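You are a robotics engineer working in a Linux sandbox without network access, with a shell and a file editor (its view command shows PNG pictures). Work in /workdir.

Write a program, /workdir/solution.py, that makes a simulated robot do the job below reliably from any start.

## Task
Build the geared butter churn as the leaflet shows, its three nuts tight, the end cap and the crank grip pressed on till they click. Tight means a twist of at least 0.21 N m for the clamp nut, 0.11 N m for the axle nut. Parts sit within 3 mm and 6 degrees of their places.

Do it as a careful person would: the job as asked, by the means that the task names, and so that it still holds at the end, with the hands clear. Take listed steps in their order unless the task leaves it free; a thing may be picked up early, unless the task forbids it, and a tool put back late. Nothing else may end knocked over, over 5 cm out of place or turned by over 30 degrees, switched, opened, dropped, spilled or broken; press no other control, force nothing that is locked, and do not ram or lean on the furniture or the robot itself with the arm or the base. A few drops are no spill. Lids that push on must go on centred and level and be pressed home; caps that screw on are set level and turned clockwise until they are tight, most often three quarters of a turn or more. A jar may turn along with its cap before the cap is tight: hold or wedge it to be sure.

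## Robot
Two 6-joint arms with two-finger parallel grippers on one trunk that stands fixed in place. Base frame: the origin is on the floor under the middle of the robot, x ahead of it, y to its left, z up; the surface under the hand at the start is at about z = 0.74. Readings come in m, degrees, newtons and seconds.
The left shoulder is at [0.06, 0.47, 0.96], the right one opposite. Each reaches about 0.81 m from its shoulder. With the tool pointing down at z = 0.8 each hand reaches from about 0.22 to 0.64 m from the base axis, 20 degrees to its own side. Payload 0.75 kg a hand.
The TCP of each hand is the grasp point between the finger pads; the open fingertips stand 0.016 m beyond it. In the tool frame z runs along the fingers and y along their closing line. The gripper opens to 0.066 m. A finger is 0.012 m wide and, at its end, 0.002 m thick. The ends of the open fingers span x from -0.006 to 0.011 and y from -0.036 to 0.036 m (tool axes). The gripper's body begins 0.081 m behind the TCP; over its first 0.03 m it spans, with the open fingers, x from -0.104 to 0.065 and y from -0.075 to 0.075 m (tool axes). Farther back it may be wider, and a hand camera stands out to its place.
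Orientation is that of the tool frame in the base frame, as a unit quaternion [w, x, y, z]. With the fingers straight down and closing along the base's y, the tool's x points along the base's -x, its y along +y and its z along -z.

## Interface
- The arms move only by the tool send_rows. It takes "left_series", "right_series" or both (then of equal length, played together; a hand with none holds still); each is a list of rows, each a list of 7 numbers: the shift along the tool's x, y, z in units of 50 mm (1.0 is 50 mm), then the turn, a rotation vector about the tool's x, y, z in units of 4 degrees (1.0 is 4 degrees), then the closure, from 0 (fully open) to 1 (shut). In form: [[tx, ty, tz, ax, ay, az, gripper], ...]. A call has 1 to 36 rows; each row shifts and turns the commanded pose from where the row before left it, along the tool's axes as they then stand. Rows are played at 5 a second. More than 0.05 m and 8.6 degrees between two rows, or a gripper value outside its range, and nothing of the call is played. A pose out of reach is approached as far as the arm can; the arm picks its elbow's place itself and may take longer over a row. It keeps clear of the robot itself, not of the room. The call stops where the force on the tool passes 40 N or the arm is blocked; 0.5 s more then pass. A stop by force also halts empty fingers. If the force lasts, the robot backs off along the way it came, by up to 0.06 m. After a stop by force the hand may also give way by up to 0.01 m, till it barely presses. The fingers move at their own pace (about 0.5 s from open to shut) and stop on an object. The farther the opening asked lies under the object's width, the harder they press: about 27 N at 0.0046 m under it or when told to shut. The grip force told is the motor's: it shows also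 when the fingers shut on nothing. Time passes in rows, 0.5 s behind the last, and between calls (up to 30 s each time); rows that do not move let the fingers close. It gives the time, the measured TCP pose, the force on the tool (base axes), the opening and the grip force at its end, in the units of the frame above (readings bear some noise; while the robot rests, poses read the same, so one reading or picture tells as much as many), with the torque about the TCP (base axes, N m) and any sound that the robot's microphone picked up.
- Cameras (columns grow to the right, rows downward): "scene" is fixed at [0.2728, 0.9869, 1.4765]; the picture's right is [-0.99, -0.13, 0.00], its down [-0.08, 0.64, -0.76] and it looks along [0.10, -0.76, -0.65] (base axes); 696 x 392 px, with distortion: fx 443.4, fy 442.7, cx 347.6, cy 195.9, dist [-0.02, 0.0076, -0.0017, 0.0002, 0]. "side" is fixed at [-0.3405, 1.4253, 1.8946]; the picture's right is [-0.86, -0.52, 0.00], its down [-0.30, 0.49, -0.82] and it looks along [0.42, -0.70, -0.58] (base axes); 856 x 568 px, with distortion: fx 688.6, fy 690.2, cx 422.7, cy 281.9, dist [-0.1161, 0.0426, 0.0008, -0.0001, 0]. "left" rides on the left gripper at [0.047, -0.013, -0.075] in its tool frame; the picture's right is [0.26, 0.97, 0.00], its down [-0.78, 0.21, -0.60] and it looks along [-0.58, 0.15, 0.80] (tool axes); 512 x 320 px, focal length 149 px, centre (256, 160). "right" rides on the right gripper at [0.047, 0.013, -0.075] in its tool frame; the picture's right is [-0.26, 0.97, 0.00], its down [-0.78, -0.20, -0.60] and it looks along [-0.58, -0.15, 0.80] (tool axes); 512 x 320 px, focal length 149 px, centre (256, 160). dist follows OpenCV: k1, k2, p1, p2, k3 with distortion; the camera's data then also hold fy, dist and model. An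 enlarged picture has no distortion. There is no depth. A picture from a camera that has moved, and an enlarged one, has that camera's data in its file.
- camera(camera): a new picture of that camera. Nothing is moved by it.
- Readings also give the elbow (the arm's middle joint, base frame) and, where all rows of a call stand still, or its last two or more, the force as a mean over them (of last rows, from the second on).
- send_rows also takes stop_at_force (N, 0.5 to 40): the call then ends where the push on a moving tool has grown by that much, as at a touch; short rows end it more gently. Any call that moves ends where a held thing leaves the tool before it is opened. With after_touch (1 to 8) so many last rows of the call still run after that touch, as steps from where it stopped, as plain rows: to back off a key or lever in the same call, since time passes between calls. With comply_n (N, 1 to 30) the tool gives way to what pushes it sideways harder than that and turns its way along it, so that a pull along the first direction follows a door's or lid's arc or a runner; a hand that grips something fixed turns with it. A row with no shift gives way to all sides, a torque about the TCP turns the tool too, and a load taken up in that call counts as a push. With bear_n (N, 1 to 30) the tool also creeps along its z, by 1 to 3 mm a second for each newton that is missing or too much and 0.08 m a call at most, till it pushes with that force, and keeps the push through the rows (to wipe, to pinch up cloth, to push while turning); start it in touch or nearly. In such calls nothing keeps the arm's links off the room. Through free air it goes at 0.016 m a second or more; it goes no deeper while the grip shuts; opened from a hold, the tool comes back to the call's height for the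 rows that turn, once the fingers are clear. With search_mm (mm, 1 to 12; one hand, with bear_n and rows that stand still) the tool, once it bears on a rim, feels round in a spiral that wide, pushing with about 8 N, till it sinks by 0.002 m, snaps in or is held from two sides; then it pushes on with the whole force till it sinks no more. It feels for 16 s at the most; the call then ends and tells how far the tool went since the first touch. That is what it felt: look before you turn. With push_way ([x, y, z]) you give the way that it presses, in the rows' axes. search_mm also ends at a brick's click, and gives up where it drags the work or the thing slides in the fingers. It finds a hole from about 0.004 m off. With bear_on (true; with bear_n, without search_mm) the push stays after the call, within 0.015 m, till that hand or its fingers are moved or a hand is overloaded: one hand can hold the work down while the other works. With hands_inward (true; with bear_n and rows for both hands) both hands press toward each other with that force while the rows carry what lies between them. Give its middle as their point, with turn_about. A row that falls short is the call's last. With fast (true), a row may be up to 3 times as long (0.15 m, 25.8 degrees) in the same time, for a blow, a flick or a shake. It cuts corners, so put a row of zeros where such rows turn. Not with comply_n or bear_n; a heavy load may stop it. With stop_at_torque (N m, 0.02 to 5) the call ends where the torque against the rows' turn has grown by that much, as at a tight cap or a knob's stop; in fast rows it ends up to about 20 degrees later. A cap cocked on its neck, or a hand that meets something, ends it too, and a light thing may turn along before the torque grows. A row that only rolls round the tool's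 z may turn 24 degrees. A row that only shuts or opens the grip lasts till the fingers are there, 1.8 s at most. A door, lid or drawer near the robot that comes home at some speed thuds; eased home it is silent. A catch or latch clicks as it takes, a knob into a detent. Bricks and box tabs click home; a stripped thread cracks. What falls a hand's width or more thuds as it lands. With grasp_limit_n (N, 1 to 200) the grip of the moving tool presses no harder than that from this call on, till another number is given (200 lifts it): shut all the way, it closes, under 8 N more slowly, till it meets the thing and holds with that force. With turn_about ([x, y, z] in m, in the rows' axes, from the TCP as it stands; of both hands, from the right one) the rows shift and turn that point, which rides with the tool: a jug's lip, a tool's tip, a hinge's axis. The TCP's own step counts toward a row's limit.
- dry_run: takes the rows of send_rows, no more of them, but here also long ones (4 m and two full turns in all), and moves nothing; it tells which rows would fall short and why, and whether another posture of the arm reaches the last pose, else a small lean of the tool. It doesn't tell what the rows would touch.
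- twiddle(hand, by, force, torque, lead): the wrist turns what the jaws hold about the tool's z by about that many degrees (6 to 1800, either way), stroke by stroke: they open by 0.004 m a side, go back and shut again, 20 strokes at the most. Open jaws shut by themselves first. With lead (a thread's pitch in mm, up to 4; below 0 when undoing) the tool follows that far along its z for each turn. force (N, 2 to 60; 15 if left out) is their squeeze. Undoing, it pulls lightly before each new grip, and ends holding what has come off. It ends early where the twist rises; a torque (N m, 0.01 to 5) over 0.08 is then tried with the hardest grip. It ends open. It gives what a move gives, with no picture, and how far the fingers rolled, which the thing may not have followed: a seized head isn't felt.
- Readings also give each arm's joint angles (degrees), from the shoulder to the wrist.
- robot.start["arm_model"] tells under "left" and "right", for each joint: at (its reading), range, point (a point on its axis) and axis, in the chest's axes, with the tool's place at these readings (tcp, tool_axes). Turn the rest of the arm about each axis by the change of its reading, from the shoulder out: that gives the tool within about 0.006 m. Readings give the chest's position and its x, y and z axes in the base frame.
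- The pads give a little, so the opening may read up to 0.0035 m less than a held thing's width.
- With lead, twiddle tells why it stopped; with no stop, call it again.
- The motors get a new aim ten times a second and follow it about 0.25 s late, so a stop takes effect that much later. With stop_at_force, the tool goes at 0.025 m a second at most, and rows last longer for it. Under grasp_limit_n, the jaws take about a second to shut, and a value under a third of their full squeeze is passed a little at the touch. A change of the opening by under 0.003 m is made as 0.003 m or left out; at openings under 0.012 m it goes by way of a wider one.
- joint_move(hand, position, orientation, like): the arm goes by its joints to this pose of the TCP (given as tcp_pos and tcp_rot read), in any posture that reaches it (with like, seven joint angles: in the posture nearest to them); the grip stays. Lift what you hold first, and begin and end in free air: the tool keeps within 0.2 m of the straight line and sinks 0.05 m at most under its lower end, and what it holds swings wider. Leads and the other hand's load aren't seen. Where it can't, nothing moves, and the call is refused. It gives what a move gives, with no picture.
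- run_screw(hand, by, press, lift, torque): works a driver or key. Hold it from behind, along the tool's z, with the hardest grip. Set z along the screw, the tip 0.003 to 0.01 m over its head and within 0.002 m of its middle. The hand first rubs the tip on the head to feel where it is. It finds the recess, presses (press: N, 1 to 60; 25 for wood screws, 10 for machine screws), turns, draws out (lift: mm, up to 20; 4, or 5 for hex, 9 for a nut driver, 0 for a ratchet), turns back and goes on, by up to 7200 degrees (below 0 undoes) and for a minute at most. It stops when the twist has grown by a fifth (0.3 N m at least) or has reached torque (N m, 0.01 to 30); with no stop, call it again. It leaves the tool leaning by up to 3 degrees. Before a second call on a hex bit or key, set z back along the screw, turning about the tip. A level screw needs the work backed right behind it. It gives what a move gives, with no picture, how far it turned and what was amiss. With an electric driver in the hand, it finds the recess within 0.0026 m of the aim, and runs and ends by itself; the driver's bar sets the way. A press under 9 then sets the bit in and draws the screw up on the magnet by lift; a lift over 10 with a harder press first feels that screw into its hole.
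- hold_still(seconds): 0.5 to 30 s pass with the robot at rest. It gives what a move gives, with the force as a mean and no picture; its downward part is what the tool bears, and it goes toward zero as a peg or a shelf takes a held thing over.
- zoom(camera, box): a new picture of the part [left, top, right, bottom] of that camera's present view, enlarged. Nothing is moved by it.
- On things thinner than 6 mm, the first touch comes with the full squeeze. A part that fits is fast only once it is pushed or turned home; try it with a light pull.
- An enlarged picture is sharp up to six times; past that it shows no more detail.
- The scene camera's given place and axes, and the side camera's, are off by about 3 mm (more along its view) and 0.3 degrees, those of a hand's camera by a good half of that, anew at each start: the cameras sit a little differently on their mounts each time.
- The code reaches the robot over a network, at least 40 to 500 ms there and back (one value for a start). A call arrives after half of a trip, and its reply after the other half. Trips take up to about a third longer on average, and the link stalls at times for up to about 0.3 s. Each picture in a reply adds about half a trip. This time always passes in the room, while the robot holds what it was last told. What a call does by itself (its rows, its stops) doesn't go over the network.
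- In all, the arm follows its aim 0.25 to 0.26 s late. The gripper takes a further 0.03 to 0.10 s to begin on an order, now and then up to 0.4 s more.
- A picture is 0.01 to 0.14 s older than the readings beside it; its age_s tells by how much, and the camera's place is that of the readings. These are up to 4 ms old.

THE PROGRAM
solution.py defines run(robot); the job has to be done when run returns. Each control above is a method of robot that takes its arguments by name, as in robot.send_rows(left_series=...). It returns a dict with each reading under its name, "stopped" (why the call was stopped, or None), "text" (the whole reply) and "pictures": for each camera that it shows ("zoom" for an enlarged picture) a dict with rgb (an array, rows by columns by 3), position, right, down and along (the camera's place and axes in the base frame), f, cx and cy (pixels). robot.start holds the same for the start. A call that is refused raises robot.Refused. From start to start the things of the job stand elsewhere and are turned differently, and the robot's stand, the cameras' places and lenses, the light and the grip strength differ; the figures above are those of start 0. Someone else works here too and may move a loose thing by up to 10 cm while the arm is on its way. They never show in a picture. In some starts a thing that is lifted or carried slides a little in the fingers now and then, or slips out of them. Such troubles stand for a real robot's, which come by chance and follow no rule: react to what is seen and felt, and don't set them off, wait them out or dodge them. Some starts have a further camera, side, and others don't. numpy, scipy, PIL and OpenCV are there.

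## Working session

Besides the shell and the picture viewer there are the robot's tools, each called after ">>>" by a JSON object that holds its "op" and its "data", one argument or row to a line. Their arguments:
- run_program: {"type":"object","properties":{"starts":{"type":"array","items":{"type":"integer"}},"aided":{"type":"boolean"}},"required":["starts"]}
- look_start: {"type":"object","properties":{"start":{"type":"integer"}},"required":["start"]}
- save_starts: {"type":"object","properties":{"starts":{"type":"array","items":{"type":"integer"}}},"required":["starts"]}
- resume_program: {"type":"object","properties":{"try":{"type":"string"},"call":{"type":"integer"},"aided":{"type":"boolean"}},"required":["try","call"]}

Start 0 reads:
clock: 0.0
left_tcp_pos: [0.4227, 0.3015, 1.022]
left_tcp_rot: [-0.009, 0.001, 1.0, 0.003]
left_ft_force: [0.1, -0.2, 0.1]
left_torque: [-0.02, -0.02, -0.02]
left_gripper_width: 0.0659
left_gripper_force: 0.0
left_joint angles: [24.9, 8.9, 0.0, 86.1, 0.1, 86.2, 24.8]
left_elbow: [0.1549, 0.4262, 1.2469]
right_tcp_pos: [0.3439, -0.0758, 1.0097]
right_tcp_rot: [-0.007, -0.004, 1.0, -0.009]
right_ft_force: [-1.0, -0.1, -0.1]
right_torque: [-0.05, -0.02, 0.02]
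right_gripper_width: 0.0659
right_gripper_force: 0.1
right_joint angles: [54.2, 27.3, 0.0, 60.8, 0.1, 93.3, 53.7]
right_elbow: [0.171, -0.3161, 1.199]
chest position: [0.0002, 0.0, 0.96]
chest axes: [[1.0, 0.0, 0.0], [0.0, 1.0, 0.0], [0.0, 0.0, 1.0]]
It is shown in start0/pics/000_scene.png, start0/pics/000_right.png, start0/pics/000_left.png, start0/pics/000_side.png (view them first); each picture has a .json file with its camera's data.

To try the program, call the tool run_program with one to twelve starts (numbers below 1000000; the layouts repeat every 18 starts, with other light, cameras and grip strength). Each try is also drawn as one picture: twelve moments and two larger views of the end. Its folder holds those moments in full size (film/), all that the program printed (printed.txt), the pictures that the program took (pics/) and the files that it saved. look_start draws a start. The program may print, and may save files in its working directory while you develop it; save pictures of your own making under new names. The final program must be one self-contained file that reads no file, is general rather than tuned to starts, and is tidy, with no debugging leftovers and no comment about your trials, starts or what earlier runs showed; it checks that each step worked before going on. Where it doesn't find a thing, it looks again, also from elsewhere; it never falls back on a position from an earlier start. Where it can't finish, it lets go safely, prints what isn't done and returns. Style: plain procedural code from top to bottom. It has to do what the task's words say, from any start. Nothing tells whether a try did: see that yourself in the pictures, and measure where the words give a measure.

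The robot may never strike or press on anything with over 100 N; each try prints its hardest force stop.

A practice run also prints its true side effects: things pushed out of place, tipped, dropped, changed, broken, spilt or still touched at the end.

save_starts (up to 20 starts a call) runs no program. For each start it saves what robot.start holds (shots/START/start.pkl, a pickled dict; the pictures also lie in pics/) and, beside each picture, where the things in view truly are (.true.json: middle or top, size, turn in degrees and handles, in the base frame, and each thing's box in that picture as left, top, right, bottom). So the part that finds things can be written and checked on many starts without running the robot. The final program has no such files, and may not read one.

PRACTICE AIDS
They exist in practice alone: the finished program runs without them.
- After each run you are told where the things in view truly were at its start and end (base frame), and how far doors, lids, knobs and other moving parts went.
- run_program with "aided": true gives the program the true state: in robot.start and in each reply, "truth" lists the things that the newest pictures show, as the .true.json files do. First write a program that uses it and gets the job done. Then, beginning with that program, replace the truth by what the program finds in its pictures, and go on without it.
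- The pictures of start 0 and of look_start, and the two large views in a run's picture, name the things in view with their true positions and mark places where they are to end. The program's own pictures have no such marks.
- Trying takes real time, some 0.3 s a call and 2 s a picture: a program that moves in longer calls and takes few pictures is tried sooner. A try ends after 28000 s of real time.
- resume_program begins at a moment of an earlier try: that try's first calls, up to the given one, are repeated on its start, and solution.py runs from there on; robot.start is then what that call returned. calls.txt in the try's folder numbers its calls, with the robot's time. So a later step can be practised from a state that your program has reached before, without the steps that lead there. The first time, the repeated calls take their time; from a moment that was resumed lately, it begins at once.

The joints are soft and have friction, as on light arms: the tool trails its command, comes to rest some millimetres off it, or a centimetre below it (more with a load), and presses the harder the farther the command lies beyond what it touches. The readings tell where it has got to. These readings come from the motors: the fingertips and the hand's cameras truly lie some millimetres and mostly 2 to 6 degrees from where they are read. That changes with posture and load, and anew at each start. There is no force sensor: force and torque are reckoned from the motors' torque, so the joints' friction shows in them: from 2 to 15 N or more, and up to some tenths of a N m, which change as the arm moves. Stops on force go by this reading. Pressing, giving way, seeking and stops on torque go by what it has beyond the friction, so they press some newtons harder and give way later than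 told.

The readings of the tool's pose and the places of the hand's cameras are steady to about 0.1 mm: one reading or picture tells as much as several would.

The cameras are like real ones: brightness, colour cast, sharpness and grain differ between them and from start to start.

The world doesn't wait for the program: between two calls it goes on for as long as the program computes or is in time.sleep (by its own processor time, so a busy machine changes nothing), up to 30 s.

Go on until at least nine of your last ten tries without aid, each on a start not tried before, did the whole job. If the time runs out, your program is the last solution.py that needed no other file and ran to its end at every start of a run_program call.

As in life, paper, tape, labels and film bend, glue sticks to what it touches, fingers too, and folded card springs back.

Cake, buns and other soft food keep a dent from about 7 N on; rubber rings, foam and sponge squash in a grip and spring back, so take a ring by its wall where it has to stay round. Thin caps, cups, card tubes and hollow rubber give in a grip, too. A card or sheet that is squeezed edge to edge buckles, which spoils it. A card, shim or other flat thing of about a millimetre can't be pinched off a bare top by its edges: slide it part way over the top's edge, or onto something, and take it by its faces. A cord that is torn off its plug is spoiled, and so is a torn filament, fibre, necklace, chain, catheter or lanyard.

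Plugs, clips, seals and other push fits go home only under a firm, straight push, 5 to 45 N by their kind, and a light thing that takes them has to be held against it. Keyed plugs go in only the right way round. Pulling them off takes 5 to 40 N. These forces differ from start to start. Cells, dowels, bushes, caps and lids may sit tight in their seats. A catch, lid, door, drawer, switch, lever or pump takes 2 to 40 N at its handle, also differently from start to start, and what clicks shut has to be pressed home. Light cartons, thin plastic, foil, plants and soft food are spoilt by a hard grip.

```bash
cd /workdir; ls -laR . | head -100; nproc; free -g; python3 --version
```

```text
.:
total 16
drwxr-xr-x  4 agent agent 4096 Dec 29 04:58 .
drwxr-xr-x 22 root  root  4096 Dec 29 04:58 ..
drwxr-xr-x  2 agent agent 4096 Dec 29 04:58 pics
drwxr-xr-x  3 agent agent 4096 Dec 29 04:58 start0

./pics:
total 8
drwxr-xr-x 2 agent agent 4096 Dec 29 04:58 .
drwxr-xr-x 4 agent agent 4096 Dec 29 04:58 ..

./start0:
total 12
drwxr-xr-x 3 agent agent 4096 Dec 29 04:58 .
drwxr-xr-x 4 agent agent 4096 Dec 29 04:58 ..
drwxr-xr-x 2 agent agent 4096 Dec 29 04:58 pics

./start0/pics:
total 1556
drwxr-xr-x 2 agent agent   4096 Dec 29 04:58 .
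drwxr-xr-x 3 agent agent   4096 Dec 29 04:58 ..
-rw-r--r-- 1 agent agent    198 Jan  1  1970 000_left.json
-rw-r--r-- 1 agent agent 239038 Jan  1  1970 000_left.png
-rw-r--r-- 1 agent agent    201 Jan  1  1970 000_right.json
-rw-r--r-- 1 agent agent 233165 Jan  1  1970 000_right.png
-rw-r--r-- 1 agent agent    275 Jan  1  1970 000_scene.json
-rw-r--r-- 1 agent agent 434754 Jan  1  1970 000_scene.png
-rw-r--r-- 1 agent agent    279 Jan  1  1970 000_side.json
-rw-r--r-- 1 agent agent 652397 Jan  1  1970 000_side.png
2
               total        used        free      shared  buff/cache   available
Mem:               3           0           3           0           0           3
Swap:              0           0           0
Python 3.13.15
```

View /workdir/start0/pics/000_scene.png

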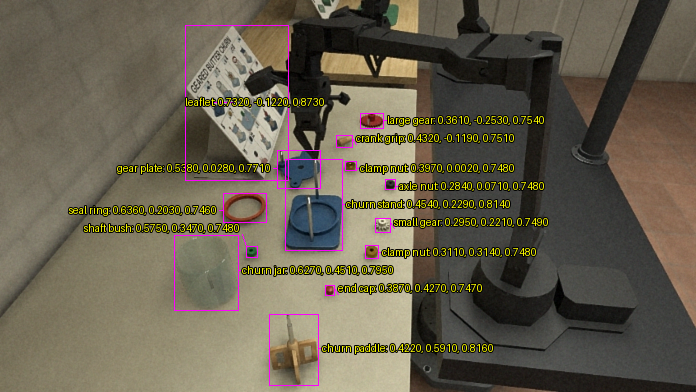

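View /workdir/start0/pics/000_side.png

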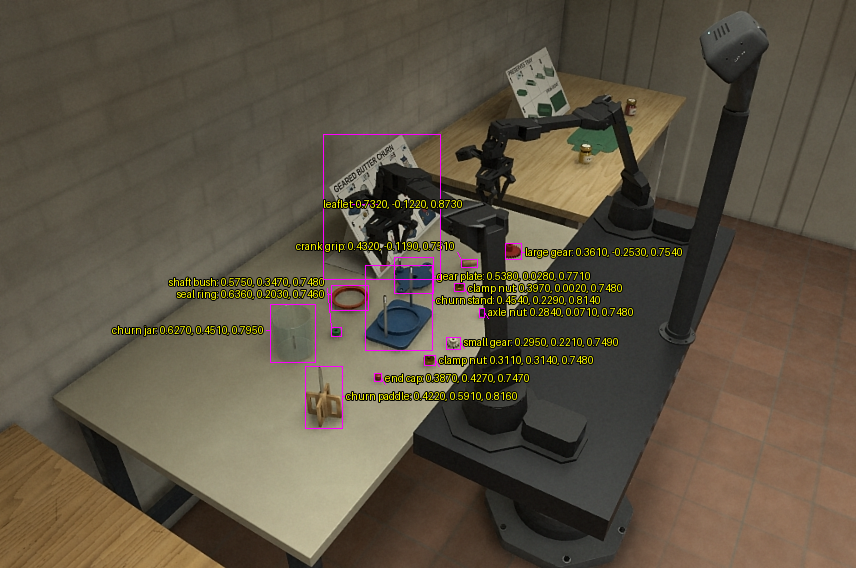

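View /workdir/start0/pics/000_left.png

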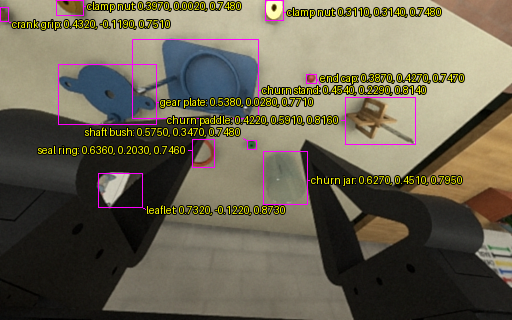

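View /workdir/start0/pics/000_right.png

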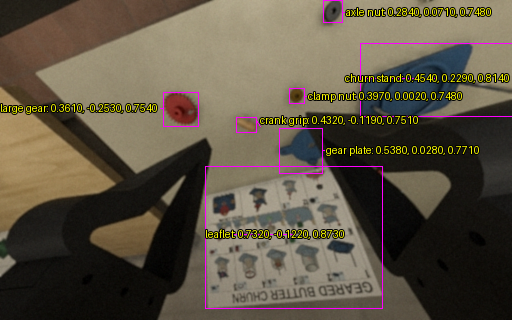

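>>> {"op": "save_starts", "data": {
  "starts": [0,1,2,3,4,5,6,7,8,9,10,11,12,13,14,15,16,17]
}}

```text
shots/0: start.pkl, pics/000_scene.true.json, pics/000_right.true.json, pics/000_left.true.json, pics/000_side.true.json
shots/1: start.pkl, pics/000_scene.true.json, pics/000_right.true.json, pics/000_left.true.json, pics/000_side.true.json
shots/2: start.pkl, pics/000_scene.true.json, pics/000_right.true.json, pics/000_left.true.json, pics/000_side.true.json
shots/3: start.pkl, pics/000_scene.true.json, pics/000_right.true.json, pics/000_left.true.json, pics/000_side.true.json
shots/4: start.pkl, pics/000_scene.true.json, pics/000_right.true.json, pics/000_left.true.json, pics/000_side.true.json
shots/5: start.pkl, pics/000_scene.true.json, pics/000_right.true.json, pics/000_left.true.json, pics/000_side.true.json
shots/6: start.pkl, pics/000_scene.true.json, pics/000_right.true.json, pics/000_left.true.json, pics/000_side.true.json
shots/7: start.pkl, pics/000_scene.true.json, pics/000_right.true.json, pics/000_left.true.json, pics/000_side.true.json
shots/8: start.pkl, pics/000_scene.true.json, pics/000_right.true.json, pics/000_left.true.json, pics/000_side.true.json
shots/9: start.pkl, pics/000_scene.true.json, pics/000_right.true.json, pics/000_left.true.json, pics/000_side.true.json
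shots/10: start.pkl, pics/000_scene.true.json, pics/000_right.true.json, pics/000_left.true.json, pics/000_side.true.json
shots/11: start.pkl, pics/000_scene.true.json, pics/000_right.true.json, pics/000_left.true.json, pics/000_side.true.json
shots/12: start.pkl, pics/000_scene.true.json, pics/000_right.true.json, pics/000_left.true.json, pics/000_side.true.json
shots/13: start.pkl, pics/000_scene.true.json, pics/000_right.true.json, pics/000_left.true.json, pics/000_side.true.json
shots/14: start.pkl, pics/000_scene.true.json, pics/000_right.true.json, pics/000_left.true.json, pics/000_side.true.json
shots/15: start.pkl, pics/000_scene.true.json, pics/000_right.true.json, pics/000_left.true.json, pics/000_side.true.json
shots/16: start.pkl, pics/000_scene.true.json, pics/000_right.true.json, pics/000_left.true.json, pics/000_side.true.json
shots/17: start.pkl, pics/000_scene.true.json, pics/000_right.true.json, pics/000_left.true.json, pics/000_side.true.json
```

```bash
cd /workdir; cat start0/pics/*.json; python3 -c "import numpy, scipy, cv2, PIL; print(numpy.__version__, scipy.__version__, cv2.__version__, PIL.__version__)"; pip list 2>/dev/null
```

```text
{"position": [0.3765, 0.2885, 1.0973], "right": [-0.2547, 0.9669, 0.0122], "down": [0.7858, 0.1997, 0.5854], "along": [0.5636, 0.1587, -0.8106], "f": 149.0, "cx": 256.0, "cy": 160.0, "age_s": 0.029}{"position": [0.2977, -0.0625, 1.0853], "right": [0.2483, 0.9685, -0.0201], "down": [0.7849, -0.1891, 0.5901], "along": [0.5677, -0.1622, -0.8071], "f": 149.0, "cx": 256.0, "cy": 160.0, "age_s": 0.044}{"position": [0.2728, 0.9869, 1.4765], "right": [-0.9914, -0.131, 0.0], "down": [-0.0845, 0.6395, -0.7641], "along": [0.1001, -0.7575, -0.6451], "f": 443.4, "cx": 347.6, "cy": 195.9, "fy": 442.7, "dist": [-0.02, 0.0076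, -0.0017, 0.0002, 0], "model": "radial", "age_s": 0.034}{"position": [-0.3405, 1.4253, 1.8946], "right": [-0.8562, -0.5167, 0.0], "down": [-0.2974, 0.4928, -0.8178], "along": [0.4225, -0.7002, -0.5755], "f": 688.6, "cx": 422.7, "cy": 281.9, "fy": 690.2, "dist": [-0.1161, 0.0426, 0.0008, -0.0001, 0], "model": "radial", "age_s": 0.024}2.3.5 1.16.1 4.12.0 12.3.0
```

```bash
cd /workdir; ls shots/0 shots/0/pics; cat shots/0/pics/000_scene.true.json; echo; python3 -c "
import pickle
d=pickle.load(open('shots/0/start.pkl','rb'))
for k,v in d.items():
    if k=='pictures':
        for c,p in v.items(): print(c,{a:(b if a!='rgb' else b.shape) for a,b in p.items()})
    else: print(k,':',v)
"
```

```text
shots/0:
pics
start.pkl

shots/0/pics:
000_left.json
000_left.png
000_left.true.json
000_right.json
000_right.png
000_right.true.json
000_scene.json
000_scene.png
000_scene.true.json
000_side.json
000_side.png
000_side.true.json
{"time_s": 0.0, "things": [{"name": "churn stand", "centre": [0.454, 0.229, 0.814], "size": [0.18, 0.124, 0.147], "yaw": -85.0, "tilt": 0, "foot_top_z": [0.74, 0.887], "box": [285, 159, 342, 250]}, {"name": "churn jar", "centre": [0.627, 0.451, 0.795], "size": [0.1, 0.1, 0.11], "yaw": 114.0, "tilt": 0, "foot_top_z": [0.74, 0.85], "box": [174, 235, 238, 310]}, {"name": "churn paddle", "centre": [0.422, 0.591, 0.816], "size": [0.08, 0.08, 0.151], "yaw": 21.0, "tilt": 0, "foot_top_z": [0.74, 0.891], "box": [269, 314, 318, 385]}, {"name": "seal ring", "centre": [0.636, 0.203, 0.746], "size": [0.104, 0.104, 0.012], "yaw": -142.0, "tilt": 0, "foot_top_z": [0.74, 0.752], "box": [223, 193, 266, 222]}, {"name": "gear plate", "centre": [0.538, 0.028, 0.771], "size": [0.172, 0.12, 0.063], "yaw": -90.0, "tilt": 0, "foot_top_z": [0.74, 0.803], "box": [277, 150, 320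, 188]}, {"name": "shaft bush", "centre": [0.575, 0.347, 0.748], "size": [0.024, 0.023, 0.016], "yaw": 125.0, "tilt": 0, "foot_top_z": [0.74, 0.756], "box": [246, 246, 257, 257]}, {"name": "small gear", "centre": [0.295, 0.221, 0.749], "size": [0.035, 0.035, 0.018], "yaw": -172.0, "tilt": 0, "foot_top_z": [0.74, 0.758], "box": [375, 218, 390, 232]}, {"name": "large gear", "centre": [0.361, -0.253, 0.754], "size": [0.075, 0.075, 0.028], "yaw": -15.0, "tilt": 0, "foot_top_z": [0.74, 0.768], "box": [360, 113, 383, 128]}, {"name": "clamp nut", "centre": [0.311, 0.314, 0.748], "size": [0.028, 0.027, 0.016], "yaw": -61.0, "tilt": 0, "foot_top_z": [0.74, 0.756], "box": [365, 245, 378, 258]}, {"name": "clamp nut", "centre": [0.397, 0.002, 0.748], "size": [0.028, 0.027, 0.016], "yaw": 97.0, "tilt": 0, "foot_top_z": [0.74, 0.756], "box": [345, 161, 356, 170]}, {"name": "axle nut", "centre": [0.284, 0.071, 0.748], "size": [0.025, 0.024, 0.016], "yaw": 123.0, "tilt": 0, "foot_top_z": [0.74, 0.756], "box": [385, 179, 395, 189]}, {"name": "end cap", "centre": [0.387, 0.427, 0.747], "size": [0.016, 0.016, 0.015], "yaw": -54.0, "tilt": 0, "foot_top_z": [0.74, 0.755], "box": [325, 285, 334, 295]}, {"name": "crank grip", "centre": [0.432, -0.119, 0.751], "size": [0.023, 0.023, 0.048], "yaw": -132.0, "tilt": 87, "foot_top_z": [0.738, 0.764], "box": [336, 135, 352, 147]}, {"name": "leaflet", "centre": [0.732, -0.122, 0.873], "size": [0.42, 0.193, 0.265], "yaw": -86.0, "tilt": 0, "foot_top_z": [0.74, 1.005], "box": [185, 25, 288, 180]}]}
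stopped : None
text : clock: 0.0
left_tcp_pos: [0.4227, 0.3015, 1.022]
left_tcp_rot: [-0.009, 0.001, 1.0, 0.003]
left_ft_force: [0.1, -0.2, 0.1]
left_torque: [-0.02, -0.02, -0.02]
left_gripper_width: 0.0659
left_gripper_force: 0.0
left_joint angles: [24.9, 8.9, 0.0, 86.1, 0.1, 86.2, 24.8]
left_elbow: [0.1549, 0.4262, 1.2469]
right_tcp_pos: [0.3439, -0.0758, 1.0097]
right_tcp_rot: [-0.007, -0.004, 1.0, -0.009]
right_ft_force: [-1.0, -0.1, -0.1]
right_torque: [-0.05, -0.02, 0.02]
right_gripper_width: 0.0659
right_gripper_force: 0.1
right_joint angles: [54.2, 27.3, 0.0, 60.8, 0.1, 93.3, 53.7]
right_elbow: [0.171, -0.3161, 1.199]
chest position: [0.0002, 0.0, 0.96]
chest axes: [[1.0, 0.0, 0.0], [0.0, 1.0, 0.0], [0.0, 0.0, 1.0]]
clock : 0.0
left_tcp_pos : [0.4227, 0.3015, 1.022]
left_tcp_rot : [-0.009, 0.001, 1.0, 0.003]
left_ft_force : [0.1, -0.2, 0.1]
left_torque : [-0.02, -0.02, -0.02]
left_gripper_width : 0.0659
left_gripper_force : 0.0
left_joint angles : [24.9, 8.9, 0.0, 86.1, 0.1, 86.2, 24.8]
left_elbow : [0.1549, 0.4262, 1.2469]
right_tcp_pos : [0.3439, -0.0758, 1.0097]
right_tcp_rot : [-0.007, -0.004, 1.0, -0.009]
right_ft_force : [-1.0, -0.1, -0.1]
right_torque : [-0.05, -0.02, 0.02]
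right_gripper_width : 0.0659
right_gripper_force : 0.1
right_joint angles : [54.2, 27.3, 0.0, 60.8, 0.1, 93.3, 53.7]
right_elbow : [0.171, -0.3161, 1.199]
chest position : [0.0002, 0.0, 0.96]
chest axes : [[1.0, 0.0, 0.0], [0.0, 1.0, 0.0], [0.0, 0.0, 1.0]]
scene {'position': array([0.2728, 0.9869, 1.4765]), 'right': array([-0.9914, -0.131 ,  0.    ]), 'down': array([-0.0845,  0.6395, -0.7641]), 'along': array([ 0.1001, -0.7575, -0.6451]), 'f': 443.4, 'cx': 347.6, 'cy': 195.9, 'fy': 442.7, 'dist': array([-0.02  ,  0.0076, -0.0017,  0.0002,  0.    ]), 'model': 'radial', 'age_s': 0.034, 'rgb': (392, 696, 3)}
right {'position': array([ 0.2977, -0.0625,  1.0853]), 'right': array([ 0.2483,  0.9685, -0.0201]), 'down': array([ 0.7849, -0.1891,  0.5901]), 'along': array([ 0.5677, -0.1622, -0.8071]), 'f': 149.0, 'cx': 256.0, 'cy': 160.0, 'age_s': 0.044, 'rgb': (320, 512, 3)}
left {'position': array([0.3765, 0.2885, 1.0973]), 'right': array([-0.2547,  0.9669,  0.0122]), 'down': array([0.7858, 0.1997, 0.5854]), 'along': array([ 0.5636,  0.1587, -0.8106]), 'f': 149.0, 'cx': 256.0, 'cy': 160.0, 'age_s': 0.029, 'rgb': (320, 512, 3)}
side {'position': array([-0.3405,  1.4253,  1.8946]), 'right': array([-0.8562, -0.5167,  0.    ]), 'down': array([-0.2974,  0.4928, -0.8178]), 'along': array([ 0.4225, -0.7002, -0.5755]), 'f': 688.6, 'cx': 422.7, 'cy': 281.9, 'fy': 690.2, 'dist': array([-1.161e-01,  4.260e-02,  8.000e-04, -1.000e-04,  0.000e+00]), 'model': 'radial', 'age_s': 0.024, 'rgb': (568, 856, 3)}
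arm_model : {'left': {'at': [24.9, 8.85, 0.0, 86.06, 0.06, 86.24, 24.79], 'range': [[-175.0, 175.0], [-104.0, 70.0], [0.0, 0.0], [2.0, 178.0], [-175.0, 175.0], [-105.0, 126.0], [-175.0, 175.0]], 'point': [[0.06, 0.47, -0.048], [0.06, 0.47, 0.0], [0.06, 0.47, 0.0], [0.1552, 0.4258, 0.2873], [0.336, 0.3419, 0.2701], [0.4263, 0.2999, 0.2616], [0.4244, 0.3007, 0.1569]], 'axis': [[0.0, 0.0, -1.0], [0.4211, 0.907, 0.0], [0.0, 0.0, 0.0], [0.4211, 0.907, 0.0], [-0.9037, 0.4195, 0.0856], [0.421, 0.9071, -0.001], [0.0186, -0.0076, 0.9998]], 'slides': [False, False, False, False, False, False, False], 'tcp': [0.4227, 0.3015, 0.0619], 'tool_axes': [[-0.9998, 0.001, 0.0178], [0.0012, 1.0, 0.0075], [-0.0178, 0.0076, -0.9998]]}, 'right': {'at': [54.23, 27.28, 0.0, 60.79, 0.08, 93.28, 53.75], 'range': [[-175.0, 175.0], [-104.0, 70.0], [0.0, 0.0], [2.0, 178.0], [-175.0, 175.0], [-105.0, 126.0], [-175.0, 175.0]], 'point': [[0.06, -0.47, -0.0481], [0.06, -0.47, 0.0], [0.06, -0.47, 0.0], [0.1713, -0.3155, 0.2394], [0.2882, -0.1533, 0.2461], [0.3466, -0.0722, 0.2495], [0.345, -0.0742, 0.1447]], 'axis': [[0.0, 0.0, 1.0], [-0.8113, 0.5846, 0.0], [0.0, 0.0, 0.0], [-0.8113, 0.5846, 0.0], [0.5842, 0.8109, 0.0337], [-0.8114, 0.5845, 0.0014], [-0.0148, -0.0182, -0.9997]], 'slides': [False, False, False, False, False, False, False], 'tcp': [0.3437, -0.0759, 0.0498], 'tool_axes': [[-0.9999, -0.0075, 0.0142], [-0.0078, 0.9998, -0.0181], [-0.014, -0.0182, -0.9997]]}}
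```

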